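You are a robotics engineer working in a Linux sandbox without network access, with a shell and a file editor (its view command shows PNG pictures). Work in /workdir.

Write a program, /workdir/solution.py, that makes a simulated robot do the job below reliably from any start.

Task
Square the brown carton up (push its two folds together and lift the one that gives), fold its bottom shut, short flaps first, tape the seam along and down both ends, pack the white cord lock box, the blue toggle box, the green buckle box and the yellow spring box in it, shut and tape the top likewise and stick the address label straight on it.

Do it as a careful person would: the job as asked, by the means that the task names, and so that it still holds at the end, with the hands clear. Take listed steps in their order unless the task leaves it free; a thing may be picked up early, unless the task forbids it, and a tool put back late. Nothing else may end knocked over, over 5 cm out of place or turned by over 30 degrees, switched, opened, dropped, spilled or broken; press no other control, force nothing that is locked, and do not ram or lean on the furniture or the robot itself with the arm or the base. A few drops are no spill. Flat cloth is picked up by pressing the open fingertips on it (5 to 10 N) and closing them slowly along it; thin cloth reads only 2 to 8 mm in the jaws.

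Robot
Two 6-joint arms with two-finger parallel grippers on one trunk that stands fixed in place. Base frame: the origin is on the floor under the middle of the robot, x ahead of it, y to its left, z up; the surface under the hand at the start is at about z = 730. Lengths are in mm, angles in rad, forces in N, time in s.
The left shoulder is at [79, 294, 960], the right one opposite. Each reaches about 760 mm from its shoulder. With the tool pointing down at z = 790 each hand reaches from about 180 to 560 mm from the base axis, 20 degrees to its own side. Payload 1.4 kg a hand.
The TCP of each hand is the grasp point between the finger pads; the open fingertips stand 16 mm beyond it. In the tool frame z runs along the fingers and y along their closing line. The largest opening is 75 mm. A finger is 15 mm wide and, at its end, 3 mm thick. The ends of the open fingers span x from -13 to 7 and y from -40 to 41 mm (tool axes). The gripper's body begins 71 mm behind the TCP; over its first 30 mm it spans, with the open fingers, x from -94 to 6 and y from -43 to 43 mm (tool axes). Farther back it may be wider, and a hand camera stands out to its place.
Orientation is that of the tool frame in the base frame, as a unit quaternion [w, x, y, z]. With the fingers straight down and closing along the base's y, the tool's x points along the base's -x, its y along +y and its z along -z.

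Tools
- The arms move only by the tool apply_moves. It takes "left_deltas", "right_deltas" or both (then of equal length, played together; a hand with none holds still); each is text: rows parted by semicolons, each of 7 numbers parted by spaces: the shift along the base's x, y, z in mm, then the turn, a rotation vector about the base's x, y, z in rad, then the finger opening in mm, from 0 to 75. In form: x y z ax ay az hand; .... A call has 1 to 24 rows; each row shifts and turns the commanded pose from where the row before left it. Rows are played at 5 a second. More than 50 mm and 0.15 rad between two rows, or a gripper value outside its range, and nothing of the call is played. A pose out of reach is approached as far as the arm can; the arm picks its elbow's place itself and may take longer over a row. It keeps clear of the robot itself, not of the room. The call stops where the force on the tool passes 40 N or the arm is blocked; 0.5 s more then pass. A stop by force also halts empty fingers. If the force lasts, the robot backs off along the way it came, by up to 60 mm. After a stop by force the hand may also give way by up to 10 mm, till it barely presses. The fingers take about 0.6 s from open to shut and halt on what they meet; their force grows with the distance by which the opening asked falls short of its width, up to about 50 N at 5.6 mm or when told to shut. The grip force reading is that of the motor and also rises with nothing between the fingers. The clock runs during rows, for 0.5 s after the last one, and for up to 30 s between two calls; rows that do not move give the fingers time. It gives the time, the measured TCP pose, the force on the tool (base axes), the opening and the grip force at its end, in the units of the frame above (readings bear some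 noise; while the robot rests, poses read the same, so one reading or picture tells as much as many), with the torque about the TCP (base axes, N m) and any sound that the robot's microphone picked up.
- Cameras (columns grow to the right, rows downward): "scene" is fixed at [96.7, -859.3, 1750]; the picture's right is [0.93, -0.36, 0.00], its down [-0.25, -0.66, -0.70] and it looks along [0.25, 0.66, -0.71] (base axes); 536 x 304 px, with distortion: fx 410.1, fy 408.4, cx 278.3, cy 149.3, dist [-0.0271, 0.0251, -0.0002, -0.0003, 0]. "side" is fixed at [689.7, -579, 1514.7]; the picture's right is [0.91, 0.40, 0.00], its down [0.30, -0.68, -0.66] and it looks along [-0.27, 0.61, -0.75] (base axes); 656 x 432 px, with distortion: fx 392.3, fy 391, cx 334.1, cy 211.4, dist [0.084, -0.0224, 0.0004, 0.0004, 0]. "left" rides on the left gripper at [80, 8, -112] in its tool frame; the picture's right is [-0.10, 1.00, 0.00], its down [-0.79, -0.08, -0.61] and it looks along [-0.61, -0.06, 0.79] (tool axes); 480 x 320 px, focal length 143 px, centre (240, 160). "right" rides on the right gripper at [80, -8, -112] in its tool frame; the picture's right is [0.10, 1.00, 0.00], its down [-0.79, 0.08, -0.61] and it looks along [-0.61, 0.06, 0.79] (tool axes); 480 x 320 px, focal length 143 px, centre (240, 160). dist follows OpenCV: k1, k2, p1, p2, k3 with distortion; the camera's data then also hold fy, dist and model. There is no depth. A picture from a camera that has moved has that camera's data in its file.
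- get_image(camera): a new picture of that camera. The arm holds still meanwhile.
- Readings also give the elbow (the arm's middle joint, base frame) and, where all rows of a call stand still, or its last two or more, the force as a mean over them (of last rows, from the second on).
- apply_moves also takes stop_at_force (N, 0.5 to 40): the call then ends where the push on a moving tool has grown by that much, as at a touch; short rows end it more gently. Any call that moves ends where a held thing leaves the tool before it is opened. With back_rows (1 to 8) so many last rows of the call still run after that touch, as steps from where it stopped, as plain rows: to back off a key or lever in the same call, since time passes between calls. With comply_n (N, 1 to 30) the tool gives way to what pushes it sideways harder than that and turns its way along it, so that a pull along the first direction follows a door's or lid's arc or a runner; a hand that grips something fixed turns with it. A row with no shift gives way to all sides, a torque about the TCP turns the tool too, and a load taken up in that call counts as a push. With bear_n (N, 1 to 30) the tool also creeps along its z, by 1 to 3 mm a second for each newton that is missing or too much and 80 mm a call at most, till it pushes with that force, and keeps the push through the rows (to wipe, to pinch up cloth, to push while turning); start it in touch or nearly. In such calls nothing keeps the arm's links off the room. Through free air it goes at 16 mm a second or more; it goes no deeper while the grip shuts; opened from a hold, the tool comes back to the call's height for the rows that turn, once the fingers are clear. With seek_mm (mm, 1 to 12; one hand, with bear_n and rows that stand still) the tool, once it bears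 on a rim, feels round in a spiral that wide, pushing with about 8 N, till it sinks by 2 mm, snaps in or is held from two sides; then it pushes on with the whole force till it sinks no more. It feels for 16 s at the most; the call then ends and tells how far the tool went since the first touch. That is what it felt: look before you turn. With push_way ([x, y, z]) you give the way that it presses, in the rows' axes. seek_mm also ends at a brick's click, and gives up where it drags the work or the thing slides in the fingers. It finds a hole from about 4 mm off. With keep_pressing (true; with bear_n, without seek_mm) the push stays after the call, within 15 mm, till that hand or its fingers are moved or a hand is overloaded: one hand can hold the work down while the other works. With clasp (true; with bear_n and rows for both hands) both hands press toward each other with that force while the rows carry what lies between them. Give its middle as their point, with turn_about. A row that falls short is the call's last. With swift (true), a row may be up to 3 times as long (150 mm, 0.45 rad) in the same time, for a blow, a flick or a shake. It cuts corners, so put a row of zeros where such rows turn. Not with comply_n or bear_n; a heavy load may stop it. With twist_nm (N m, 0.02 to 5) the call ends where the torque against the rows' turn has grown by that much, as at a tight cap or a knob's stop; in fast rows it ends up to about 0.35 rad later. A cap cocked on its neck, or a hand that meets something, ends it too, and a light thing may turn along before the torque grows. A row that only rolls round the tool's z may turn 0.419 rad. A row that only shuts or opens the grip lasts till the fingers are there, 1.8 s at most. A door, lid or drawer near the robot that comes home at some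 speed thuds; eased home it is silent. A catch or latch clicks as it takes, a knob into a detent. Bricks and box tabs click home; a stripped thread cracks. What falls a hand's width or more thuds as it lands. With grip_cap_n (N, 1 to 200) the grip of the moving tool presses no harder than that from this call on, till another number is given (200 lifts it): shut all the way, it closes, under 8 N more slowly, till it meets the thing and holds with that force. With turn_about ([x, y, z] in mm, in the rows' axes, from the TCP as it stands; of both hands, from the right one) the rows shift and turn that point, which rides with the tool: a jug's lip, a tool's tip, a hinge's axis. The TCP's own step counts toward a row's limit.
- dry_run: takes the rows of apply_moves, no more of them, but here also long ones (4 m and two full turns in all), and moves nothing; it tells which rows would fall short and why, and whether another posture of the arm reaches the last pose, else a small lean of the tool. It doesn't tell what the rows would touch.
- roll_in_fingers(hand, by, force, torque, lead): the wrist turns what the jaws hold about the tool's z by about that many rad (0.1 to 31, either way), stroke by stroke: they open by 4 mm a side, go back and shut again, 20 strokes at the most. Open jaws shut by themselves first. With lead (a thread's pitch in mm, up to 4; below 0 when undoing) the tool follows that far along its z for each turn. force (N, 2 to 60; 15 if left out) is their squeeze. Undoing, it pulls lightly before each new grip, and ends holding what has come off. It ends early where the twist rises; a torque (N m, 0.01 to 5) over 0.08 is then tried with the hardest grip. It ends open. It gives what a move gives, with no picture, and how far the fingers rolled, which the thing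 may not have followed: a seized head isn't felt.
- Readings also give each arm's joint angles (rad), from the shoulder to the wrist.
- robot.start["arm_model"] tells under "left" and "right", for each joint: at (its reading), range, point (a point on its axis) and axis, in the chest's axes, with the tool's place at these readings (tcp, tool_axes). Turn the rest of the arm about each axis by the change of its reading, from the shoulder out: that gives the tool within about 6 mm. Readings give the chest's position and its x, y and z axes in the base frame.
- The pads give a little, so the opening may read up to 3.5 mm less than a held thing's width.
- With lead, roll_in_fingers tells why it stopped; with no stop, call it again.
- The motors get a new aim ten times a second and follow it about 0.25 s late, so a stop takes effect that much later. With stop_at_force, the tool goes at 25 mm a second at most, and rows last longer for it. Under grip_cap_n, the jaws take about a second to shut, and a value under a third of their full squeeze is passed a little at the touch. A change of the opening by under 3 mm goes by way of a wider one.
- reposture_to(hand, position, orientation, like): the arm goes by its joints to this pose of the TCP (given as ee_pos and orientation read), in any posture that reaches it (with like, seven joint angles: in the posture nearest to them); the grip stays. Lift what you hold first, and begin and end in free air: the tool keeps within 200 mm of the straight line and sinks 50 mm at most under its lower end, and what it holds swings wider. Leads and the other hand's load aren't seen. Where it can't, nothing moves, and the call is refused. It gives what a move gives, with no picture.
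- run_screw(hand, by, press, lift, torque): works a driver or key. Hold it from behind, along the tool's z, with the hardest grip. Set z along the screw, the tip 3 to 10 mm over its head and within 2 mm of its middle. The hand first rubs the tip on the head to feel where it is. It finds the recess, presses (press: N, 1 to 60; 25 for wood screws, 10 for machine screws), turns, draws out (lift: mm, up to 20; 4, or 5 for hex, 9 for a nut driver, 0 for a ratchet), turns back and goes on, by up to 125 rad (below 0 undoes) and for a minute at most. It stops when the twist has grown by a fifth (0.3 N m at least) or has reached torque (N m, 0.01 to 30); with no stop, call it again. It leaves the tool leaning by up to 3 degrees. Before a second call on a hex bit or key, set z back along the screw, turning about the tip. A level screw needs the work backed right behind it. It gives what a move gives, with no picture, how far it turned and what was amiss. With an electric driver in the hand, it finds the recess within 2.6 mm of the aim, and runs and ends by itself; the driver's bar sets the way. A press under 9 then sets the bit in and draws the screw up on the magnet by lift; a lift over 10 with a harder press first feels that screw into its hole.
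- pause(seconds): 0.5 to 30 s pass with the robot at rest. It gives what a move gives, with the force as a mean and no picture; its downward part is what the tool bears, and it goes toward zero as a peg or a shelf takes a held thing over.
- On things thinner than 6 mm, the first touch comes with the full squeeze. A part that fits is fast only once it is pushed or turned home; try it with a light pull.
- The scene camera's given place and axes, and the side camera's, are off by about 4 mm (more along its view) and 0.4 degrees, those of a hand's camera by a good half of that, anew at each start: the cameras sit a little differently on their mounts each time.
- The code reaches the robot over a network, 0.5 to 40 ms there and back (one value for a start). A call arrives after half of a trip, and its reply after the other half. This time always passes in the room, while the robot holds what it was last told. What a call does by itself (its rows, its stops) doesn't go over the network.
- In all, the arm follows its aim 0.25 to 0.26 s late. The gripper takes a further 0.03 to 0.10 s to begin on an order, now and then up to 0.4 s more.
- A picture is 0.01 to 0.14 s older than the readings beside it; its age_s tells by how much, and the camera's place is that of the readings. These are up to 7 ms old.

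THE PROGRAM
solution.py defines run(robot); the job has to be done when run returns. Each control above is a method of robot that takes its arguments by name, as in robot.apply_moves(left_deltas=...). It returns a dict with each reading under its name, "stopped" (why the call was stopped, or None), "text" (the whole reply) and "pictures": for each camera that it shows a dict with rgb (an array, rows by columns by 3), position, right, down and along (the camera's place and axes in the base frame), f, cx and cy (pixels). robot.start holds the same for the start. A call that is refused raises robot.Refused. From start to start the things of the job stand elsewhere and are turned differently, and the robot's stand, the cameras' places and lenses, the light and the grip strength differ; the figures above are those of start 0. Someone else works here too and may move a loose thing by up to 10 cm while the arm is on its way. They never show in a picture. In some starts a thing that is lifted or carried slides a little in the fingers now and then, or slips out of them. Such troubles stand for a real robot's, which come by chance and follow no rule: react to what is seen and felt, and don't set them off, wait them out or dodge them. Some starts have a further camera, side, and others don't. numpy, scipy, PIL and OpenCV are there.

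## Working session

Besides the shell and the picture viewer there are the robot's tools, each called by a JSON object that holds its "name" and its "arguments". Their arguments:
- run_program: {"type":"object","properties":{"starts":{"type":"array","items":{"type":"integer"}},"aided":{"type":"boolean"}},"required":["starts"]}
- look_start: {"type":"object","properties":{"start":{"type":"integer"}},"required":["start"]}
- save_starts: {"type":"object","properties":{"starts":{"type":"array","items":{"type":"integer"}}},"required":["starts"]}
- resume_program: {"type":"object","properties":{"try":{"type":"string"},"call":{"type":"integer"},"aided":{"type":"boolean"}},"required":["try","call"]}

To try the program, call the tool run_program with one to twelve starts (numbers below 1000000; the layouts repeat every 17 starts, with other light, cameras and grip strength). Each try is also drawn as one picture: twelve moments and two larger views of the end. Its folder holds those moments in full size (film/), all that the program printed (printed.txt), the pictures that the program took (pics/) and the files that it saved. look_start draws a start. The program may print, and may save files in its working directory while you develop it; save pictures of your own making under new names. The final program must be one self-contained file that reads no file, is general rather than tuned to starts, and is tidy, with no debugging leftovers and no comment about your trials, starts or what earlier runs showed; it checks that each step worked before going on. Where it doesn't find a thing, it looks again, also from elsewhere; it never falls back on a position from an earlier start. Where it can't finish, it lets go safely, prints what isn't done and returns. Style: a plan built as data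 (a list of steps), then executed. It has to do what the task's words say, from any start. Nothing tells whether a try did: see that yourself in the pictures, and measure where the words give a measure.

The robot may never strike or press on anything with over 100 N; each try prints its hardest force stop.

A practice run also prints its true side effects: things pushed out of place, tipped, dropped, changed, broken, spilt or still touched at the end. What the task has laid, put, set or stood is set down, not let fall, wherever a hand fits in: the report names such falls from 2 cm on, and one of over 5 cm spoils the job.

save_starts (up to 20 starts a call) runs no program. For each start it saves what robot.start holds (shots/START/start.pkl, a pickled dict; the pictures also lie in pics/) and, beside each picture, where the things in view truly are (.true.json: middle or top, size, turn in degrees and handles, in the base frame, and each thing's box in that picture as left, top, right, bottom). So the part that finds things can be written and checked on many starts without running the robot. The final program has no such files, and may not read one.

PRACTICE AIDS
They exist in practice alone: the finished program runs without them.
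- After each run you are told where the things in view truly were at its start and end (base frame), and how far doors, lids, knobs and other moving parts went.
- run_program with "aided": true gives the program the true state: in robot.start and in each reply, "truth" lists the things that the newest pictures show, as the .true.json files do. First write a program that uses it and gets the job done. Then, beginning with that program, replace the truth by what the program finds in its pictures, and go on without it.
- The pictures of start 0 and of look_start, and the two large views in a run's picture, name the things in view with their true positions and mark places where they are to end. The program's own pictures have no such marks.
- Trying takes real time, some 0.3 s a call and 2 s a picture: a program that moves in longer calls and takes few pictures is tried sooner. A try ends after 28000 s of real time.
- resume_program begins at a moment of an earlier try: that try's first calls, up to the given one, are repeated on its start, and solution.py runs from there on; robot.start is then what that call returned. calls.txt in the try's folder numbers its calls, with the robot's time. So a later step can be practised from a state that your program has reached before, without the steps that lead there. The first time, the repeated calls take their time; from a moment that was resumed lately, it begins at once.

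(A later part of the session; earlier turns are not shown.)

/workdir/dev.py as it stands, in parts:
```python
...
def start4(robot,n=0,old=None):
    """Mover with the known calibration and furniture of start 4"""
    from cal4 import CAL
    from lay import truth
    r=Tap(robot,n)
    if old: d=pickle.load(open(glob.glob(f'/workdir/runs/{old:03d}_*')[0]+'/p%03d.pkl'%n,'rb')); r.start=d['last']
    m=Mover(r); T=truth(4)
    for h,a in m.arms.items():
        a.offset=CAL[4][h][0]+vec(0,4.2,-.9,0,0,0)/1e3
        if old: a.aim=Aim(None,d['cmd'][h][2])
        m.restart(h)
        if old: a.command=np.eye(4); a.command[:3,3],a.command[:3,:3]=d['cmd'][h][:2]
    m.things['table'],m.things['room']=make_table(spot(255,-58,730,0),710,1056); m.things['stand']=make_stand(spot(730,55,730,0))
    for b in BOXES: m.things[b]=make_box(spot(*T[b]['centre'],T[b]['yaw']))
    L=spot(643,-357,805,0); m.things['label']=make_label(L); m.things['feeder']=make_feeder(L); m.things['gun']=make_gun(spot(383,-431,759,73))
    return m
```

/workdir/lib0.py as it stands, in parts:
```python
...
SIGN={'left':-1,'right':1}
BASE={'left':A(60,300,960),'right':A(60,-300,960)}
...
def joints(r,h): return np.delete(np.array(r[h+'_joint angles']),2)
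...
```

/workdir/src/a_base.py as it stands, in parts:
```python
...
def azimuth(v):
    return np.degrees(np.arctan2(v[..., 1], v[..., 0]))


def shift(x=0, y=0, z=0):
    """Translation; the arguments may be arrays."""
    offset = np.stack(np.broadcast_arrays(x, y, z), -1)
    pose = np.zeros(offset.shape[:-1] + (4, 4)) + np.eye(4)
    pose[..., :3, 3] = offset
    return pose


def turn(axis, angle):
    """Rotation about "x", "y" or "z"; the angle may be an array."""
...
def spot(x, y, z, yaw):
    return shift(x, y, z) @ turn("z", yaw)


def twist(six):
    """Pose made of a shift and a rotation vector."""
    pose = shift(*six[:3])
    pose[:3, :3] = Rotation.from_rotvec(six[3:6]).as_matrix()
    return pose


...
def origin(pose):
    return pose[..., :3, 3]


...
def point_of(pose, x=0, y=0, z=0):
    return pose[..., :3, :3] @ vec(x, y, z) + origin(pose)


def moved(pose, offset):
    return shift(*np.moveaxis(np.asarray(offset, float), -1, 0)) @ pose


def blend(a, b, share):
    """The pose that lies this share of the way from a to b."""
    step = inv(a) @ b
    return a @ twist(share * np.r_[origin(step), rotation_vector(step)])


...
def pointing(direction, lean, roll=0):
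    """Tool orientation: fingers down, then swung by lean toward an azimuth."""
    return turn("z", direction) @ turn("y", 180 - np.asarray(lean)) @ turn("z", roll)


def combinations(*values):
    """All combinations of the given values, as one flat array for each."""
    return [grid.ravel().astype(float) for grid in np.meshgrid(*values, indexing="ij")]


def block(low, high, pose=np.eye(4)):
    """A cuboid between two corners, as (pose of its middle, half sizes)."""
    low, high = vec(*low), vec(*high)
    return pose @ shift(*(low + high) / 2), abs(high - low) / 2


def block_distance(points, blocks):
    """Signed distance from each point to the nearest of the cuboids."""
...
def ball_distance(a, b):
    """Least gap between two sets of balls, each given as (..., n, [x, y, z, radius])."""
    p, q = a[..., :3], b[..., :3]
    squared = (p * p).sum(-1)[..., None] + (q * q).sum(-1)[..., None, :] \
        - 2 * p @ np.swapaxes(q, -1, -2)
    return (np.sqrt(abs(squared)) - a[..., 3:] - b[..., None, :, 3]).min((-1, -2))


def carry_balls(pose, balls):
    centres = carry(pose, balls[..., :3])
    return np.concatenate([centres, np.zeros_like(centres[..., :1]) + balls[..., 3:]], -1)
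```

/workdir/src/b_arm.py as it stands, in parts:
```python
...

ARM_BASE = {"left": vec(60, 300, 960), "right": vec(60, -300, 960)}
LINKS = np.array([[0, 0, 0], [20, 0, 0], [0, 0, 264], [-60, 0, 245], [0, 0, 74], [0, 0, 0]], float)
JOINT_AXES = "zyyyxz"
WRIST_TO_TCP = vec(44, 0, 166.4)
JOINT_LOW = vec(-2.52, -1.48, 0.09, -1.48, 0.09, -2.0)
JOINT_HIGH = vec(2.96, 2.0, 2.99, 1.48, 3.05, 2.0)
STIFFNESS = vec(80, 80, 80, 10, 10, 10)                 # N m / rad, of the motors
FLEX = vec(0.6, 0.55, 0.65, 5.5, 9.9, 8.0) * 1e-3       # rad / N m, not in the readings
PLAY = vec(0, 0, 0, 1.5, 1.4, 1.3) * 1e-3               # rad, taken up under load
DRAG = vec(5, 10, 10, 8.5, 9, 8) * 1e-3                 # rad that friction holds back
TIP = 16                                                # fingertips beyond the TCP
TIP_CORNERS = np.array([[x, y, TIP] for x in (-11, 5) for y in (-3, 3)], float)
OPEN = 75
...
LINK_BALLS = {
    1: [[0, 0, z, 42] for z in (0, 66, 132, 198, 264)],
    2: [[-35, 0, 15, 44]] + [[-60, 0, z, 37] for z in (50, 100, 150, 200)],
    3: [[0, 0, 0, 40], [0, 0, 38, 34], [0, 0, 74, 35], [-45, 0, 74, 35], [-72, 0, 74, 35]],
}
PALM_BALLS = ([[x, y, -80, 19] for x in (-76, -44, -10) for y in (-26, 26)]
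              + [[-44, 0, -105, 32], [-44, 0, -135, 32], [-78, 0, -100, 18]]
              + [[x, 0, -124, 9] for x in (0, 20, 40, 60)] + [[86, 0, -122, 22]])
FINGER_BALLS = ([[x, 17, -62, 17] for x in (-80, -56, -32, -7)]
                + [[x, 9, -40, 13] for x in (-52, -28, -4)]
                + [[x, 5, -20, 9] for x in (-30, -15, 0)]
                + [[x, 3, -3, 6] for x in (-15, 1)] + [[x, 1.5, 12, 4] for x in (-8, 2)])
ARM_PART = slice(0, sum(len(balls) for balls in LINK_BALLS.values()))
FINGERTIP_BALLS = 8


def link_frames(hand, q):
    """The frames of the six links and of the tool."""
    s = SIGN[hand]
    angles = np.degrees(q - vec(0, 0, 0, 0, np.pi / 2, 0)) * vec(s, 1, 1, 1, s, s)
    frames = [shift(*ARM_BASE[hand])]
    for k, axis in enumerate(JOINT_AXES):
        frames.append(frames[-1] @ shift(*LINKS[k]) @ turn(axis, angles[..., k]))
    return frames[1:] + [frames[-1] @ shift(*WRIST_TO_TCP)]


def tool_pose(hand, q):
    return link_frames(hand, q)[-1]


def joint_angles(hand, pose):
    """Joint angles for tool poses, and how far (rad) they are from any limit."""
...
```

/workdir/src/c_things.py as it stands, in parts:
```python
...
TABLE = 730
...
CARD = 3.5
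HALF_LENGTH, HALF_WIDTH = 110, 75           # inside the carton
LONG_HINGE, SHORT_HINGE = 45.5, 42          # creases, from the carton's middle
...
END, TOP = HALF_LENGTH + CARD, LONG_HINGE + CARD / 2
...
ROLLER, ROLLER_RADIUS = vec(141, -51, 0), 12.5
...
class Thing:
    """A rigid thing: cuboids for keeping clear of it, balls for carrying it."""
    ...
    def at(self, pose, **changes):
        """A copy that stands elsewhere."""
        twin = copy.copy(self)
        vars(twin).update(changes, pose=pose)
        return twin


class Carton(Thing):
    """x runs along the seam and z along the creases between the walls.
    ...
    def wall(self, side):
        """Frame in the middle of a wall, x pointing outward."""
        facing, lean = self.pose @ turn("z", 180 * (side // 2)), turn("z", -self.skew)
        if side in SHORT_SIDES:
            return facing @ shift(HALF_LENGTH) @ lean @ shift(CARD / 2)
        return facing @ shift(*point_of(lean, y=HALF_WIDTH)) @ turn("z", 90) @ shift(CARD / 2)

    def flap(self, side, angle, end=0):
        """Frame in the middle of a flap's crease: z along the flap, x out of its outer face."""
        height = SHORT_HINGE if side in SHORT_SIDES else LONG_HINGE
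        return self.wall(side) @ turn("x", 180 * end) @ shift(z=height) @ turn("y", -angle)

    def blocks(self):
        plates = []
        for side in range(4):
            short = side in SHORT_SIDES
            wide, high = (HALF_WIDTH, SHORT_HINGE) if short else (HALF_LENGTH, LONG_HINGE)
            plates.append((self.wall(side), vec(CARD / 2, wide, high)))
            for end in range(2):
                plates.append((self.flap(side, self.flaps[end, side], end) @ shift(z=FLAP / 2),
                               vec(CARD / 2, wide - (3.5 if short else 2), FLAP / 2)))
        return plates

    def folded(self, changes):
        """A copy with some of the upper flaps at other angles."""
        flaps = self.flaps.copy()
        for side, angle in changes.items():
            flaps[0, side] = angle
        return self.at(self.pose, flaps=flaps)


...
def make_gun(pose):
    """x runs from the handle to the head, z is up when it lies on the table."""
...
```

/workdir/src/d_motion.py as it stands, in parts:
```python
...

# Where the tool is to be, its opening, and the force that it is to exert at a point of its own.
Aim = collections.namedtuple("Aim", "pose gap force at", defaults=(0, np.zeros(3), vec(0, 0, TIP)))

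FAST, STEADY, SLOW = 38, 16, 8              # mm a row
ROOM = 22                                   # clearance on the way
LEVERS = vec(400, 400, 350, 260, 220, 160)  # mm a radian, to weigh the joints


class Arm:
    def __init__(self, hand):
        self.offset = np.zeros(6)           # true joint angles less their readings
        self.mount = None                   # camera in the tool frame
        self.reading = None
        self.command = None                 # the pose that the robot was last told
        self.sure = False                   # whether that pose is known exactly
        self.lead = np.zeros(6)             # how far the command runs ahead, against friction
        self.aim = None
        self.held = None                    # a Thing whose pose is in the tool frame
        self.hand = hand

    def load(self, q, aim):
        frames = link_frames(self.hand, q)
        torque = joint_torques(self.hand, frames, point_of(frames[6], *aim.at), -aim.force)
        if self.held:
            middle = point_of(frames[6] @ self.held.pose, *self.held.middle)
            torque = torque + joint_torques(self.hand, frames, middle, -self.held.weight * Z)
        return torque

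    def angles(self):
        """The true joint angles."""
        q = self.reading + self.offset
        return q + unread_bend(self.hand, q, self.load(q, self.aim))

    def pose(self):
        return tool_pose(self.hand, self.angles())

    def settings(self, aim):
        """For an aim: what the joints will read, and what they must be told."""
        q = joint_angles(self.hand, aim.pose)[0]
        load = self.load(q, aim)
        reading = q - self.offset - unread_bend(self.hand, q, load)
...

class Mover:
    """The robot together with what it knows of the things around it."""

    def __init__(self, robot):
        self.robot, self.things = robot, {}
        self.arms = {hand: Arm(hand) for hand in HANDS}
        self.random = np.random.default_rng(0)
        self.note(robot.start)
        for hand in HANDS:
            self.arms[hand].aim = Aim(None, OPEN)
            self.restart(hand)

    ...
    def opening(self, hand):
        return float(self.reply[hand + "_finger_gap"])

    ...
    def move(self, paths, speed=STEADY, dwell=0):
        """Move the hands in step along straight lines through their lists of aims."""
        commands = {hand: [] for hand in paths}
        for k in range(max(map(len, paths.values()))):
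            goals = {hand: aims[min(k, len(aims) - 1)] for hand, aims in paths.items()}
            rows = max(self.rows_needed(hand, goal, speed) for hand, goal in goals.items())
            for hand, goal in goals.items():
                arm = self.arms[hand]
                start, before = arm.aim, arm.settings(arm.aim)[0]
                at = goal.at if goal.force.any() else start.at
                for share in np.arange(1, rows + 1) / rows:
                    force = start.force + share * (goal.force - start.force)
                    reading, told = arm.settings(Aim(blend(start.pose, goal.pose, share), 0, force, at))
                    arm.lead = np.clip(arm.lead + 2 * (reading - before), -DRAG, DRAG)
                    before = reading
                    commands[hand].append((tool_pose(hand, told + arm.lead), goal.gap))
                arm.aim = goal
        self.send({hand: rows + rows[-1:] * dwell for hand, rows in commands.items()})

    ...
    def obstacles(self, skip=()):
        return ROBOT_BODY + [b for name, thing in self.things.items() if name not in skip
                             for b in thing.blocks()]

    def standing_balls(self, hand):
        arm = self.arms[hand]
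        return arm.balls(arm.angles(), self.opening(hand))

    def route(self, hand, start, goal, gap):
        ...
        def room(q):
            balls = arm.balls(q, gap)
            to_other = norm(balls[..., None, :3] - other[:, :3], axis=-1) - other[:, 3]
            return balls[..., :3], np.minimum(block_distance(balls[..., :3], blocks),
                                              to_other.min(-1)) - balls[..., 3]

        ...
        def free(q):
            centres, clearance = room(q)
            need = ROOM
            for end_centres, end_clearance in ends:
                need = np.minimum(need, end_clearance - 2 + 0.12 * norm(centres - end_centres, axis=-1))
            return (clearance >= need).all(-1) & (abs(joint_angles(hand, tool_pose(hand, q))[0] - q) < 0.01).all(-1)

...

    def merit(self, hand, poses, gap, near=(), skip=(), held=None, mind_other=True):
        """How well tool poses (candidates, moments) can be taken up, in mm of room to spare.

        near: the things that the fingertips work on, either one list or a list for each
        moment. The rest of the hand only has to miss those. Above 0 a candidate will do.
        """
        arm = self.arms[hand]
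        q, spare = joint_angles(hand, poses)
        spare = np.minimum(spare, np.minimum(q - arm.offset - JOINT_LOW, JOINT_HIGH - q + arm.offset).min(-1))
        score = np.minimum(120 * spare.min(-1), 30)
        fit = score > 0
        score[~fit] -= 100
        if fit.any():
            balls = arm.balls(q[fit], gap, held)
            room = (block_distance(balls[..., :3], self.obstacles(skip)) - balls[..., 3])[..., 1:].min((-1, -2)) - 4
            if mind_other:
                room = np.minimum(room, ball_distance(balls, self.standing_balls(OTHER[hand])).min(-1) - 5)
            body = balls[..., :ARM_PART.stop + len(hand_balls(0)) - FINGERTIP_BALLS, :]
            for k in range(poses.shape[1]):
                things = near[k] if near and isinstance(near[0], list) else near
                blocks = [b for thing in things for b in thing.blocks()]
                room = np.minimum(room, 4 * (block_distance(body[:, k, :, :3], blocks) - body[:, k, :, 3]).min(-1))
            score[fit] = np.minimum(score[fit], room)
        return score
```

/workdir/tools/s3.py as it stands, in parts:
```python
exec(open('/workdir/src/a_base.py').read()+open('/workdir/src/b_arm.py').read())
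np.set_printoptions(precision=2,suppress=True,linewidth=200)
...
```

```bash
cd /workdir
python3 - <<'E'
import re
s=open('src/b_arm.py').read()
head=s[:s.index('def link_frames')]
head=head.replace('ARM_BASE = {"left": vec(60, 300, 960), "right": vec(60, -300, 960)}','ARM_BASE = {"left": shift(60, 300, 960), "right": shift(60, -300, 960)}')
head=head.replace('DRAG = ','SWING_PLAY = 2.65e-3                                    # rad that the first joint trails\nDRAG = ')
body='''# Where the tool is to be, its opening, and the force that it is to exert at a point of its own.
Aim = collections.namedtuple("Aim", "pose gap force at", defaults=(0, np.zeros(3), vec(0, 0, TIP)))


def hand_balls(gap):
    """The balls of a hand in the tool frame; the fingertips come last."""
    fingers = [[x, side * (y + gap / 2), z, r] for x, y, z, r in FINGER_BALLS for side in (-1, 1)]
    return np.array(PALM_BALLS + fingers, float)


class Arm:
    def __init__(self, hand):
        self.hand = hand
        self.signs = np.where([1, 0, 0, 0, 1, 1], SIGN[hand], 1)
        self.base = ARM_BASE[hand]          # where the arm truly stands
        self.offset = np.zeros(6)           # true joint angles less their readings
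        self.mount = None                   # the camera in the tool frame
        self.reading = None
        self.command = None                 # the pose that the robot was last told
        self.sure = False                   # whether that pose is known exactly
        self.lead = np.zeros(6)             # how far the command runs ahead, against friction
        self.aim = Aim(None, OPEN)
        self.held = None                    # a Thing whose pose is in the tool frame

    def frames(self, q):
        """The frames of the six links and of the tool."""
        angles = np.degrees(q - vec(0, 0, 0, 0, np.pi / 2, 0)) * self.signs
        frames = [self.base]
        for k, axis in enumerate(JOINT_AXES):
            link = turn(axis, angles[..., k])
            link[..., :3, 3] = LINKS[k]
            frames.append(frames[-1] @ link)
        return frames[1:] + [frames[-1] @ shift(*WRIST_TO_TCP)]

    def tool(self, q):
        return self.frames(q)[-1]

    def told(self, q):
        """The pose that the robot, with its own model, takes these joint angles for."""
        return ARM_BASE[self.hand] @ inv(self.base) @ self.tool(q)

    def solve(self, pose):
        """Joint angles for tool poses, and how far (rad) they are from any limit."""
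        pose = inv(self.base) @ pose
        wrist = point_of(pose, *-WRIST_TO_TCP)
        swing = azimuth(wrist)
        local = turn("z", -swing) @ pose
        pitch = (np.arctan2(local[..., 0, 2], local[..., 2, 2]) + 0.5) % (2 * np.pi) - 0.5
        out = norm(wrist[..., :2], axis=-1) - LINKS[1, 0] - LINKS[4, 2] * np.sin(pitch)
        up = wrist[..., 2] - LINKS[4, 2] * np.cos(pitch)
        span, upper, fore = np.hypot(out, up), norm(LINKS[2]), norm(LINKS[3])
        bend = np.arccos(np.clip((span ** 2 - upper ** 2 - fore ** 2) / (2 * upper * fore), -1, 1))
        shoulder = np.arctan2(out, up) - np.arctan2(fore * np.sin(bend), upper + fore * np.cos(bend))
        elbow = bend - np.arctan2(LINKS[3, 0], LINKS[3, 2])
        q = self.signs * np.stack([np.radians(swing), shoulder, elbow, pitch - shoulder - elbow,
                                   -np.arcsin(np.clip(local[..., 1, 2], -1, 1)),
                                   np.arctan2(local[..., 1, 0], local[..., 1, 1])], -1)
        q[..., 4] += np.pi / 2
        spare = np.minimum(q - self.offset - JOINT_LOW, JOINT_HIGH - q + self.offset).min(-1)
        return q, np.minimum(spare, (upper + fore - span - 6) / 200)

    def torques(self, frames, point, force, joints=6):
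        """Torques (N m) that a force at a point of the arm puts on its first joints."""
        axes = np.stack([frames[k][..., :3, "xyz".index(a)] for k, a in enumerate(JOINT_AXES)], -2)
        levers = point[..., None, :] - np.stack([origin(frame) for frame in frames[:6]], -2)
        moments = np.cross(levers, force[..., None, :])
        return (axes * moments).sum(-1) * self.signs * (np.arange(6) < joints) / 1000

    def load(self, frames, aim):
        """Torques from the push and from what the hand holds."""
        torque = self.torques(frames, point_of(frames[6], *aim.at), -aim.force)
        if self.held:
            middle = point_of(frames[6] @ self.held.pose, *self.held.middle)
            torque = torque + self.torques(frames, middle, -self.held.weight * Z)
        return torque

    def give(self, frames, load=0):
        """How far the joints give beyond their readings, under weight and load."""
        torque = (load + self.torques(frames, point_of(frames[6], -40, 0, -100), -9 * Z)
                  + self.torques(frames, origin(frames[3]), -10 * Z, 3)
                  + self.torques(frames, origin(frames[2]), -12 * Z, 2))
        return FLEX * torque + PLAY * np.tanh(torque / 0.03)

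    def angles(self):
        """The true joint angles."""
        q = self.reading + self.offset
        frames = self.frames(q)
        q[0] -= SWING_PLAY * np.clip(2 * self.lead[0] / DRAG[0], -1, 1)
        return q + self.give(frames, self.load(frames, self.aim))

    def pose(self):
        return self.tool(self.angles())

    def settings(self, aim):
        """For an aim: what the joints will read, and what they must be told."""
        q = self.solve(aim.pose)[0]
        frames = self.frames(q)
        load = self.load(frames, aim)
        reading = q - self.offset - self.give(frames, load)
        return reading, reading - load / STIFFNESS

    def balls(self, q, gap, held=None):
        """The bulk of the arm, the hand and what it holds, in this order."""
        frames, held = self.frames(q), held or self.held
        parts = [carry_balls(frames[k], np.array(balls, float)) for k, balls in LINK_BALLS.items()]
        parts.append(carry_balls(frames[6], hand_balls(gap)))
        if held:
            parts.append(carry_balls(frames[6] @ held.pose, held.balls))
        return np.concatenate(parts, -2)
'''
open('src/b_arm.py','w').write(head.rstrip()+'\n\n'+body)
d=open('src/d_motion.py').read()
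d=d[:d.index('# Where the tool is')]+d[d.index('FAST, STEADY'):d.index('class Arm:')]+d[d.index('class Mover:'):]
d=d.replace("            self.arms[hand].aim = Aim(None, OPEN)\n","")
d=d.replace("tool_pose(hand, told + arm.lead)","arm.told(told + arm.lead)").replace("joint_angles(hand, ","arm.solve(").replace("tool_pose(hand, ","arm.tool(")
d=d.replace("        spare = np.minimum(spare, np.minimum(q - arm.offset - JOINT_LOW, JOINT_HIGH - q + arm.offset).min(-1))\n","")
open('src/d_motion.py','w').write(d)
s=open('dev.py').read()
s=s.replace("        a.offset=CAL[4][h][0]+vec(0,4.2,-.9,0,0,0)/1e3\n","        o,b={'left':([.27,.29,.03,.54,1.12,.46],[2.1,-1,-2,.0021,-.0171,0]),'right':([.02,1.01,.02,-2.76,.38,-2.92],[-11.3,2.7,-2.8,.005,-.0297,0])}[h]; a.offset=np.radians(o); a.base=ARM_BASE[h]@twist(vec(*b))\n").replace("make_gun(spot(383,-431,759,73))","make_gun(spot(476,-457,759,0))")
open('dev.py','w').write(s)
E
cat runs/044_start4/printed.txt runs/045_start4/printed.txt | cut -c1-220; cat runs/035_start4/printed.txt | cut -c1-200 | head -8;  cat runs/037_start4/printed.txt | cut -c1-200 | head -9
```

```text
 #134 th=87 fb=90 bt=2 bb=88 lt=1 lb=92 rb=90 mid [383.  18. 851.] u [-0.12  0.99  0.  ] w [ 0.  0. -1.] 
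[476.0, -457.0, 759.0] 0.0
[383.0, -431.0, 759.0] 73.0
#155 roller [  8. -45. -45.] gx [ 0.02 -0.   -1.  ] F [-0.4, -0.4, -3.2] [] #156 th=88 fb=90 bt=1 bb=89 lt=1 lb=92 rb=90 mid [383.  18. 851.] u [-0.12  0.99  0.  ] w [ 0.  0. -1.] 
#158 roller [  0. -34. -56.] gx [-0. -0. -1.] F [-0.8, -0.9, -4.3] [] #159 th=88 fb=90 bt=1 bb=89 lt=1 lb=92 rb=90 mid [383.  18. 851.] u [-0.12  0.99  0.  ] w [ 0.  0. -1.] 
#161 roller [ -1. -13. -52.] gx [ 0. -0. -1.] F [-0.5, -6.3, -5.0] [] #162 th=88 fb=90 bt=1 bb=89 lt=1 lb=92 rb=90 mid [382.  18. 851.] u [-0.12  0.99  0.  ] w [ 0.  0. -1.] 
#164 roller [ -1. -13. -52.] gx [ 0. -0. -1.] F [0.3, -6.9, -4.6] [] #165 th=88 fb=90 bt=1 bb=89 lt=1 lb=92 rb=90 mid [382.  18. 851.] u [-0.12  0.99  0.  ] w [ 0.  0. -1.] 
  !! heard: rip
#167 roller [ -6. -13. -30.] gx [-0.02 -0.   -1.  ] F [-0.3, -4.5, -5.1] [] #168 th=88 fb=90 bt=1 bb=89 lt=1 lb=92 rb=90 mid [382.  18. 851.] u [-0.11  0.99  0.  ] w [ 0.  0. -1.] 
#170 roller [-15. -12. -18.] gx [-0.04 -0.18 -0.98] F [0.1, -3.0, -4.3] [] #171 th=88 fb=90 bt=1 bb=89 lt=1 lb=92 rb=90 mid [382.  18. 851.] u [-0.11  0.99  0.  ] w [ 0.  0. -1.] 
#173 roller [-26. -15. -19.] gx [-0.05 -0.43 -0.9 ] F [-0.2, -3.2, -4.7] [] #174 th=88 fb=90 bt=1 bb=89 lt=1 lb=92 rb=90 mid [382.  18. 851.] u [-0.11  0.99  0.  ] w [ 0.  0. -1.] 
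#176 roller [-29. -14. -20.] gx [-0.08 -0.53 -0.84] F [0.3, -5.9, -2.9] [] #177 th=88 fb=90 bt=1 bb=89 lt=1 lb=92 rb=90 mid [382.  18. 851.] u [-0.12  0.99  0.  ] w [ 0.  0. -1.] 
 #166 th=88 fb=90 bt=1 bb=89 lt=1 lb=92 rb=90 mid [382.  18. 851.] u [-0.12  0.99  0.  ] w [ 0.  0. -1.] 
  !! heard: rip
roller [ -4. -11. -13.] beta 0 F [0.2, -4.7, -5.6] #170 th=88 fb=90 bt=1 bb=89 lt=1 lb=92 rb=90 mid [382.  18. 851.] u [-0.11  0.99  0.  ] w [ 0.  0. -1.] 
roller [ 8. 19. 32.] beta 5 F [-0.9, -0.4, -5.0] #173 th=88 fb=90 bt=1 bb=89 lt=1 lb=92 rb=90 mid [382.  18. 851.] u [-0.12  0.99  0.  ] w [ 0.  0. -1.] 
roller [-8. 45. 21.] beta 4 F [-0.8, -0.2, -5.3] #176 th=88 fb=90 bt=1 bb=89 lt=1 lb=92 rb=90 mid [382.  18. 851.] u [-0.12  0.99  0.  ] w [ 0.  0. -1.] 
  !! heard: snap, rip
roller [-11.  48.  13.] beta 4 F [-1.3, -1.2, 0.2] #179 th=88 fb=90 bb=90 lt=1 lb=92 rb=90 mid [382.  18. 851.] u [-0.12  0.99  0.  ] w [ 0.  0. -1.] 
  !! heard: rip
roller [-7. 96. 12.] beta 4 F [-0.4, -1.6, -0.3] #182 th=88 fb=90 bb=90 lt=1 lb=92 rb=90 mid [382.  18. 851.] u [-0.12  0.99  0.  ] w [ 0.  0. -1.] 
  !! heard: rip
 #184 th=88 ft=2 fb=90 bb=90 lt=1 lb=92 rb=90 mid [362.  41. 851.] u [-0.27  0.96  0.  ] w [ 0.  0. -1.] 
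UNREACH left 0 3 7 [560, 200, 960] [ 0.18  0.61  1.16  1.55  0.88 -1.62] -0.07
  !! left hand out of reach, approached as far as the arm can: row 4 (row 4: joint 4 at its end (1 is at the shoulder); short by 34.0 mm and 0.122 rad)
  !! heard: rip, rip
roller [ -7. 165.  12.] beta 4 F [-0.2, -1.0, 0.7] #188 th=88 fb=90 bt=-1 bb=90 lt=1 lb=92 rb=90 mid [362.  41. 851.] u [-0.27  0.96  0.  ] w [ 0.  0. -1.] 
  !! heard: rip, snap
roller [-19. 238.  -9.] beta 2 F [0.1, 0.2, 0.2] #191 th=88 fb=90 bt=-1 bb=90 lt=1 lb=91 rb=90 mid [363.  37. 851.] u [-0.27  0.96  0.  ] w [ 0.  0. -1.] 
  !! right hand out of reach, approached as far as the arm can: row 7 (row 7: the arm would meet the other arm; short by 8.0 mm and 0.017 rad)
roller [-17. 243. -14.] beta -9 F [0.1, -1.2, -4.1] #194 th=88 fb=90 bt=-1 bb=90 lt=1 lb=91 rb=90 mid [363.  37. 851.] u [-0.27  0.96  0.  ] w [-0.  0. -1.] 
  !! right hand out of reach, approached as far as the arm can: row 1 (row 1: the arm would meet the other arm; short by 6.0 mm and 0.035 rad)
roller [-17. 242. -14.] beta -9 F [-0.8, -1.1, -4.4] #197 th=88 fb=90 bt=-1 bb=90 lt=1 lb=91 rb=90 mid [363.  37. 851.] u [-0.27  0.96  0.  ] w [-0.  0. -1.] 
  !! right hand out of reach, approached as far as the arm can: row 1 (row 1: the arm would meet the other arm; short by 8.0 mm and 0.035 rad)
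roller [-17. 245. -13.] beta -8 F [-0.1, -1.5, -4.7] #200 th=88 fb=90 bt=-1 bb=90 lt=1 lb=91 rb=90 mid [363.  37. 851.] u [-0.27  0.96  0.  ] w [-0.  0. -1.] 
roller [  5. 257. -32.] beta -7 F [-0.9, 0.3, -2.9] #203 th=88 fb=90 bb=90 lt=1 lb=91 rb=90 mid [364.  36. 851.] u [-0.27  0.96  0.  ] w [ 0.  0. -1.] 
roller [ 10. 284. -18.] beta 19 F [0.0, 1.7, -2.9] #206 th=88 fb=90 bb=90 lt=1 lb=91 rb=90 mid [364.  36. 851.] u [-0.27  0.96  0.  ] w [ 0.  0. -1.] 
roller [  8. 300.  17.] beta 17 F [-0.9, -1.0, -5.0] #209 th=88 fb=90 bb=90 lt=1 lb=91 rb=90 mid [364.  36. 851.] u [-0.27  0.96  0.  ] w [ 0.  0. -1.] 
 #85 th=91 fb=-1 bb=-1 lt=1 lb=78 rb=78 mid [453. -47. 851.] u [0.17 0.98 0.  ] w [ 0.  0. -1.] 
 #90 th=88 fb=-1 bb=-1 lt=1 lb=78 rb=78 mid [375.  21. 851.] u [-0.02  1.   -0.  ] w [-0. -0. -1.] 
 #93 th=88 ft=1 fb=-1 bt=1 bb=-1 lb=78 rb=78 mid [376.  21. 851.] u [-0.03  1.    0.  ] w [ 0.  0. -1.] 
[302.48  18.21 940.7 ] [-5.6, -0.6, 0.5] [448.12  31.67 951.34] [6.4, -0.1, 0.9] #95 th=89 fb=10 bt=1 bb=11 lb=78 rb=78 mid [371.  23. 851.] u [-0.06  1.   -0.  ] w [-0. -0. -1.] 
[314.19  27.03 932.98] [-11.8, -7.6, 8.0] [456.44  32.91 952.47] [9.3, 4.1, 4.3] #97 th=90 ft=-3 fb=14 bt=7 bb=14 lb=78 rb=78 mid [380.  24. 851.] u [-0.07  1.    0.  ] w [-0.  0. -1.] 
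[326.46  38.84 927.8 ] [-12.7, -7.9, 9.3] [470.93  33.02 952.92] [11.0, 5.8, 12.1] #99 th=90 ft=-4 fb=14 bb=14 lt=1 lb=78 rb=79 mid [392.  24. 850.] u [-0.07  1.   -0.  ] w [-0.01 -0.   -1.  ] 
 #101 th=90 ft=-4 fb=15 bb=14 lt=1 lb=79 rb=79 mid [392.  24. 850.] u [-0.07  1.   -0.  ] w [-0.01 -0.   -1.  ] 
 #105 th=88 ft=1 fb=5 bt=4 bb=3 lb=78 rb=78 mid [373.  20. 851.] u [-0.73  0.68  0.  ] w [-0. -0. -1.] 
 #91 th=88 fb=-1 bb=-1 lt=1 lb=78 rb=78 mid [375.  21. 851.] u [-0.02  1.   -0.  ] w [-0. -0. -1.] 
[339.19 -60.32 850.15] [-0.3, 2.3, 1.1] [336.06 100.55 849.25] [-0.2, -2.9, 1.4]
 #94 th=88 fb=-1 lt=1 lb=148 rb=144 mid [377.  22. 851.] u [-0.03  1.    0.  ] w [-0.  0. -1.] 
 #96 th=88 fb=-1 bb=-1 lt=1 lb=87 rb=85 mid [377.  22. 851.] u [-0.03  1.   -0.  ] w [ 0. -0. -1.] 
 #100 th=88 fb=-1 bt=1 bb=-1 lb=87 rb=85 mid [376.  22. 851.] u [-0.03  1.   -0.  ] w [-0. -0. -1.] 
[304.9   18.21 942.19] [-5.2, -1.9, 0.1] [449.64  31.77 951.26] [5.3, 0.8, 1.3] #102 th=88 fb=10 bt=1 bb=11 lb=87 rb=85 mid [373.  23. 851.] u [-0.07  1.   -0.  ] w [ 0. -0. -1.] 
[315.93  26.18 927.26] [-6.6, -1.5, 3.5] [443.45  30.56 947.44] [5.5, 2.2, 6.0] #104 th=89 fb=16 bt=7 bb=24 lb=87 rb=86 mid [383.  22. 851.] u [-0.08  1.   -0.  ] w [-0. -0. -1.] 
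[324.29  37.52 920.25] [-10.4, -4.9, 8.6] [448.78  27.98 945.3 ] [10.1, 6.5, 12.3] #106 th=89 ft=-1 fb=20 bt=9 bb=29 lb=87 rb=86 mid [389.  24. 851.] u [-0.06  1.   -0.  ] w [-0. -0. -1.] 
 #108 th=89 ft=4 fb=24 bt=4 bb=28 lb=87 rb=86 mid [383.  24. 851.] u [-0.06  1.   -0.  ] w [ 0. -0. -1.] 
```

```bash
cd /workdir
sed -i 's/^            for end in range(2):$/            for end in np.flatnonzero(~np.isnan(self.flaps[:, side])):/' src/c_things.py
sed -i 's/"""A copy with some of the upper flaps at other angles."""/"""A copy with some of the upper flaps at other angles, or left out (nan)."""/' src/c_things.py
cat > src/f_holds.py <<'E'


# ---------------------------------------------------------------------------
# Choosing hand poses. Nothing moves here, so work places can be tried out in thought.
# ---------------------------------------------------------------------------

Choice = collections.namedtuple("Choice", "merit poses")

AT_TIP = shift(3, 0, -TIP)                  # puts the middle of the fingertips at a frame's origin
TOE, HEEL = vec(-13, 0, TIP), vec(-93, 0, -53)   # the two ends of the fingers' slanted side
OWN_END = {"left": 0, "right": 2}           # the short side of the carton that a hand works at
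SHORT_FOLD = (-22, 0, 30, 60, 90, 120)
LONG_FOLD = (0, 25, 48, 62, 75)
GUN_GRIP = shift(-54, -17, -4) @ pointing(0, 0)
HALF_TURN = turn("z", 180)

# The roller's way: along the seam, above the top, and how far the gun's head swings back.
REACH = END + ROLLER_RADIUS
STROKE = {"before": (-REACH - 25, -52, -3), "start": (-REACH, -52, -3), "rise": (-REACH, -10, 0),
          "on": (-HALF_LENGTH + 5, ROLLER_RADIUS, 0), "tacked": (-35, ROLLER_RADIUS, 5),
          "off": (HALF_LENGTH - 8, ROLLER_RADIUS, 36), "drop": (REACH, -12, 42),
          "finish": (REACH, -52, 42)}


def lowest_point(thing):
    return min(origin(pose)[2] - abs(pose[2, :3]) @ half for pose, half in thing.blocks())


def rested(thing, above=0):
    """The thing lowered or raised till it stands on the table."""
    return thing.at(moved(thing.pose, (TABLE + above - lowest_point(thing)) * Z))


def touching(poses, normal):
    """Poses whose fingertips' middle is on a surface, moved so that they just touch it."""
    corners = (TIP_CORNERS - TIP_CORNERS.mean(0)) @ np.swapaxes(poses[..., :3, :3], -1, -2)
    return moved(poses, -(corners * normal[..., None, :]).sum(-1).min(-1)[..., None] * normal)


def gun_on(carton, along, above, swing):
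    """Pose of the gun with its roller at a place of the stroke."""
    return (carton.pose @ shift(along, 0, TOP + above) @ turn("y", 90 + swing) @ turn("x", -90)
            @ shift(*-ROLLER))


def carton_way(carton, goal, tumble):
    """The carton at moments of its way to a goal, tumbling about its length meanwhile."""
    level = goal.pose @ turn("x", -tumble)
    way = [carton.at(blend(carton.pose, level, share) @ turn("x", share * tumble))
           for share in np.linspace(0, 1, 5)]
    return [carton] + [rested(moment, 18) for moment in way] + [rested(goal)]


class Planner(Mover):
    def choose(self, hand, poses, gap, cost=0, **conditions):
        merit = self.merit(hand, poses, gap, **conditions)
        best = np.argmax(merit - cost - 50 * (merit <= 0))
        return Choice(merit[best], poses[best])

    def on_carton(self, hand, poses, gap, cost, states, **conditions):
        """The best of poses that touch the carton, which is in given states meanwhile."""
        return self.choose(hand, poses, gap, cost, near=[[state] for state in states],
                           skip=("carton",), **conditions)

    def clasp_poses(self, hand, way):
        """Shut fingers against an end wall: before, all along the carton's way, and after."""
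        phase, slant = combinations(range(0, 360, 10), (-46, -38, -30, 30, 38, 46))
        grip = (shift(CARD / 2 + 3 * sin(abs(slant))) @ turn("y", -90) @ turn("z", phase)
                @ turn("x", slant) @ AT_TIP)
        walls = [moment.wall(OWN_END[hand]) for moment in way]
        walls = np.array([walls[0] @ shift(22)] + walls + [walls[-1] @ shift(22)])
        return self.on_carton(hand, walls @ grip[:, None], 0, abs(abs(slant) - 38) / 4,
                              way[:1] + way + way[-1:])

    def short_flap_poses(self, hand, carton):
        """A fingertip that folds a short flap in, with the palm between the long flaps."""
        side = OWN_END[hand]
        first, aside, roll = combinations((25, 35, 45), (-16, -8, 0, 8, 16), (90, -90))
        poses = []
        for angle in SHORT_FOLD:
            lean = first + (18 - first) * max(angle, 0) / SHORT_FOLD[-1]
            tool = carton.wall(side) @ turn("x", aside) @ pointing(180, lean, roll)
            across = carton.wall(side)[:3, 1]
            centring = np.clip(-(tool[:, :3, :3] @ vec(-40, 0, -85)) @ across, -42, 42)
            tool[:, :3, 3] = point_of(carton.flap(side, angle), 4, 0, 55) + centring[:, None] * across
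            poses.append(tool @ AT_TIP)
        states = [carton.folded({side: max(angle, 0)}) for angle in SHORT_FOLD]
        return self.on_carton(hand, np.stack(poses, 1), 0, abs(aside) / 4 + (45 - first) / 5, states)

    def bridge_poses(self, hand, carton, long_side):
        """The slanted side of the fingers laid on both short flaps, away from one long flap."""
        swing, roll = combinations((-10, -5, 0, 5, 10), (-8, 0, 8))
        tilt = np.degrees(np.arctan2(*(TOE - HEEL)[[2, 0]]))
        tool = (turn("z", swing) @ turn("x", roll) @ pointing(180 - 90 * OWN_END[hand], tilt, 180)
                @ shift(*-(TOE + HEEL) / 2))
        aside = -22 * sin(90 * long_side)
        places = carton.pose @ shift(0, aside * vec(0.5, 1, 1), SHORT_HINGE + vec(105, 35, -4))
        states = [carton.folded({0: np.nan, 2: np.nan})] * 3
        return self.on_carton(hand, places @ tool[:, None], 0, abs(swing) + abs(roll), states)

    def pinch_poses(self, hand, carton, side):
        """Jaws that take a long flap by its end and fold it: before, on the way, and after."""
        lean, roll = combinations(range(40, 101, 10), (0, 180))
        end = np.sign(carton.wall(side)[:3, 1] @ carton.wall(OWN_END[hand])[:3, 0])
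        grip = (shift(0, end * (HALF_LENGTH - 25), 57) @ pointing(-90 * end, lean, roll) @ AT_TIP)[:, None]
        angles = (carton.flaps[0, side],) + LONG_FOLD[1:]
        poses = np.array([carton.flap(side, angle) for angle in angles]) @ grip
        poses = np.concatenate([poses[:, :1] @ shift(z=-50), poses, poses[:, -1:] @ shift(z=-45)], 1)
        states = [carton.folded({side: np.nan, 0: 85, 2: 85})] * poses.shape[1]
        return self.on_carton(hand, poses, 4, abs(lean - 75) / 10, states)

    def press_poses(self, hand, carton, places, **conditions):
        """A fingertip above and on the shut top, at one of some places (along, across)."""
        direction, lean, roll, k = combinations(range(0, 360, 30), (10, 25, 40), range(0, 360, 45),
                                                range(len(places)))
        along, across = np.array(places, float)[k.astype(int)].T
        poses = touching(carton.pose @ shift(along, across, TOP) @ pointing(direction, lean, roll) @ AT_TIP, Z)
        return self.on_carton(hand, np.stack([moved(poses, 40 * Z), poses], 1), 0, lean / 8 + k,
                              [carton] * 2, **conditions)

    def straddle_poses(self, carton, **conditions):
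        """Open left fingers above and on the two long flaps, ahead of the gun."""
        lean, swing, roll, along = combinations(range(10, 61, 10), (-25, -12, 0, 12, 25), (0, 180), (45, 70))
        poses = touching(carton.pose @ shift(along, 0, TOP) @ pointing(180 + swing, lean, roll) @ AT_TIP, Z)
        return self.on_carton("left", np.stack([moved(poses, 70 * Z), poses], 1), OPEN,
                              abs(swing) / 3 + abs(lean - 35) / 10,
                              [carton.folded(dict.fromkeys(range(4), 90))] * 2, **conditions)

    def stroke_poses(self, carton, gun):
        """The right hand's poses along the stroke, for a gun held as given."""
        poses = np.array([gun_on(carton, *place) for place in STROKE.values()]) @ inv(gun.pose)
        shut = carton.folded(dict.fromkeys(range(4), 90))
        return self.on_carton("right", poses[None], 22, 0, [shut] * len(poses), held=gun)

    def sweep(self, hand, poses, gap, held=None):
        """All the balls of an arm at some poses."""
        arm = self.arms[hand]
        return arm.balls(arm.solve(poses)[0], gap, held).reshape(-1, 4)

    def taping_poses(self, carton, gun):
        """The stroke, the hold on both flaps at its start and the hold on the carton at its end."""
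        stroke = self.stroke_poses(carton, gun)
        yield stroke
        yield self.straddle_poses(carton, beside=self.sweep("right", stroke.poses[[1, 4]], 22, gun))
        yield self.press_poses("left", carton.folded(dict.fromkeys(range(4), 90)),
                               [(along, -56) for along in (0, -50, 50, -85)],
                               beside=self.sweep("right", stroke.poses[[-3, -1]], 22, gun))

    def folding_poses(self, carton, holder="right", first=3):
        """All that shutting the upper flaps takes, in its order."""
        folder, second = OTHER[holder], 4 - first
        yield self.bridge_poses(holder, carton, first)
        pinch = self.pinch_poses(folder, carton, first)
        yield pinch
        next_pinch = self.pinch_poses(folder, carton.folded({first: 90}), second)
        yield next_pinch
        yield self.short_flap_poses("left", carton)
        yield self.short_flap_poses("right", carton)
        yield self.press_poses(holder, carton.folded({0: 90, 2: 90, first: 90}),
                               [(-30 * SIGN[holder], 32 * sin(90 * first))],
                               beside=self.sweep(folder, np.array([pinch.poses[-2], next_pinch.poses[-2]]), 4))
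E
python3 - <<'E'
d=open('src/d_motion.py').read()
d=d[:d.index('    def merit(')]+'''    def merit(self, hand, poses, gap, near=(), skip=(), held=None, beside=None):
        """How well tool poses (candidates, moments) can be taken up, in mm of room to spare.

        near: for each moment, the things that the fingertips work on; the rest of the hand
        only has to miss those. beside: balls of the other arm. Above 0 a candidate will do.
        """
        arm = self.arms[hand]
        q, spare = arm.solve(poses)
        score = np.minimum(120 * (spare.min(-1) - 0.04), 30)
        fit = (score > 0) & (abs(np.diff(q, axis=1)) < 2).all((1, 2))
        score[~fit] -= 100
        if not fit.any():
            return score
        balls = arm.balls(q[fit], gap, held)[..., 1:, :]
        room = (block_distance(balls[..., :3], self.obstacles(skip)) - balls[..., 3]).min((1, 2)) - 4
        if beside is not None:
            room = np.minimum(room, ball_distance(balls, beside).min(-1) - 2)
        body = balls[..., :BODY_BALLS - 1, :]
        for k, things in enumerate(near):
            blocks = [b for thing in things for b in thing.blocks()]
            gaps = block_distance(body[:, k, :, :3], blocks) - body[:, k, :, 3]
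            room = np.minimum(room, 4 * gaps.min(-1) + 6)
        score[fit] = np.minimum(score[fit], room)
        return score
'''
d=d.replace("return arm.balls(arm.angles(), self.opening(hand))","return arm.balls(arm.angles(), self.opening(hand), arm.held)").replace("balls = arm.balls(q, gap)\n","balls = arm.balls(q, gap, arm.held)\n")
open('src/d_motion.py','w').write(d)
b=open('src/b_arm.py').read()
b=b.replace("frames, held = self.frames(q), held or self.held","frames = self.frames(q)")
b=b.replace("ARM_PART = slice(0, sum(len(balls) for balls in LINK_BALLS.values()))\nFINGERTIP_BALLS = 8\n","BODY_BALLS = sum(map(len, LINK_BALLS.values())) + len(PALM_BALLS) + 2 * (len(FINGER_BALLS) - 4)\n")
open('src/b_arm.py','w').write(b)
E
cat > tools/s6.py <<'E'
from dev import *
m=Planner.__new__(Planner); m.arms={h:Arm(h) for h in HANDS}; m.things={'t':Thing(np.eye(4),[block((0,-900,700),(1200,900,730))])}
g=make_gun(inv(GUN_GRIP@HALF_TURN))
def first_fail(gen):
    w=99
    for k,c in enumerate(gen):
        if c.merit<w: w=c.merit; j=k
        if w<=0: break
    return '%3d%s'%(w,'abcdefg'[j]) if w>0 else '  .'+'abcdefg'[j]
def table(name,fs,azs,z,X=(540,500,460,420,380),Y=range(100,-251,-50)):
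    print(name,list(Y))
    for az in azs:
        for x in X: print(az,x,'  |'.join(''.join(first_fail(f(Carton(spot(x,y,730+z,az),0))) for y in Y) for f in fs))
if __name__=='__main__':
    table('fold far first, near first, tape',[m.folding_poses,lambda c:m.folding_poses(c,'right',1),lambda c:m.taping_poses(c,g)],(90,105,120,135),47)
E
time python3 tools/s6.py
```

```text
fold far first, near first, tape [100, 50, 0, -50, -100, -150, -200, -250]
90 540   .a  .a  .b  .b  3b  .d  .b  .b  |  .a  .a  .a  .b  3c  .d  .c  .c  |  .a  .a  .a  .a  .c  .c  .c  .c
90 500   .a  .a  .b  .c  3c  8d  .d  .d  |  .a  .a  .b  .b  3b  8d  .d  .d  |  .a  .a  .a  .c  .c  .c  .c  .c
90 460   .a  .a  .a  .c  .b  .b  3b  .d  |  .a  .a  .b  .b  .b  .c  5c  .d  |  .a  .a  .a  .c  .c  .c  .c  .c
90 420   .a  .a  .a  .b  .b  .b  .b  .d  |  .a  .a  .a  .b  .b  .c  .c  .d  |  .a  .a  .a  .c  .c  .c  .c  .c
90 380   .a  .a  .a  .b  .b  .b  .b  .b  |  .a  .a  .a  .b  .b  .c  .c  .c  |  .a  .a  .a  .a  .a  .a  .a  .c
105 540   .a  .a  .a  .a  .b  .d  .a  .a  |  .a  .a  .a  .c  .e  .d  .d  .d  |  .a  .a  .c  .c  .c  .c  .c  .c
105 500   .a  .b  .b  .b  .b  .b  .b  .a  |  .a  .a  .b  .c  .c  8c  .d  .d  |  .a  .a  .c  .c  .c  .c  .c  .c
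105 460   .b  .b  .b  .b  .b  .b  .b  .d  |  .a  .b  .b  .c  .c  .c  .c  .d  |  .a  .c  .c  .c  .c  .c  .c  .c
105 420   .b  .b  .b  .b  .b  .b  .b  .b  |  .b  .b  .b  .b  .c  .c  .c  .c  |  .a  .c  .c  .c  .c  .c  .c  .c
105 380   .a  .b  .b  .b  .b  .b  .b  .b  |  .b  .b  .b  .b  .c  .c  .c  .c  |  .a  .c  .c  7a  3c  .c  .c  .c
120 540   .a  .a  .a  .a  .a  .a  .a  .a  |  .a  .a  .a  .a  .a  .a  .a  .a  |  .c  .c  .c  .c  .c  .c  .c  .c
120 500   .a  .a  .a  .a  .a  .a  .a  .a  |  .a  .a  .c  .c  .c  .c  .c  .a  |  .c  .c  .c  .c  .c  .c  .c  .a
120 460   .a  .b  .b  .b  .b  .b  .a  .a  |  .a  .b  .c  .c  .c  .c  .c  .c  |  .c  7c 12c  1c  0c  .c  .a  .a
120 420   .b  .b  .b  .b  .b  .b  .b  .a  |  .b  .b  .b  .b  .b  .b  .b  .b  |  .c 11c 14c 16c 12c  7a  .a  .a
120 380   .b  .b  .b  .b  .b  .b  .b  .b  |  .b  .b  .b  .b  .b  .b  .b  .b  |  .a  .a  .a  .a  .a  .a  .a  .a
135 540   .a  .a  .a  .a  .a  .a  .a  .a  |  .a  .a  .a  .a  .a  .a  .a  .a  |  2c  1c  6c 10c  1c  .c  .a  .a
135 500   .a  .a  .a  .a  .a  .a  .a  .a  |  .a  .a  .a  .a  .a  .a  .a  .a  | 14c 13c 10c 12c  6a  .a  .a  .a
135 460   .a  .a  .a  .a  .a  .a  .a  .a  |  .a  .a  .a  .b  .b  .a  .a  .a  | 14c 19c 23a 14a  2a  .a  .a  .a
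135 420   .a  .a  .a  .a  .a  .a  .a  .a  |  .a  .b  .b  .b  .b  .b  .b  .a  |  5a  5a  5a  5a  .a  .a  .a  .a
135 380   .b  .b  .b  .b  .b  .b  .a  .a  |  .b  .b  .b  .b  .b  .b  .b  .b  |  .a  .a  .a  .a  .a  .a  .a  .a
real	0m6.502s
user	0m6.044s
sys	0m0.556s
```

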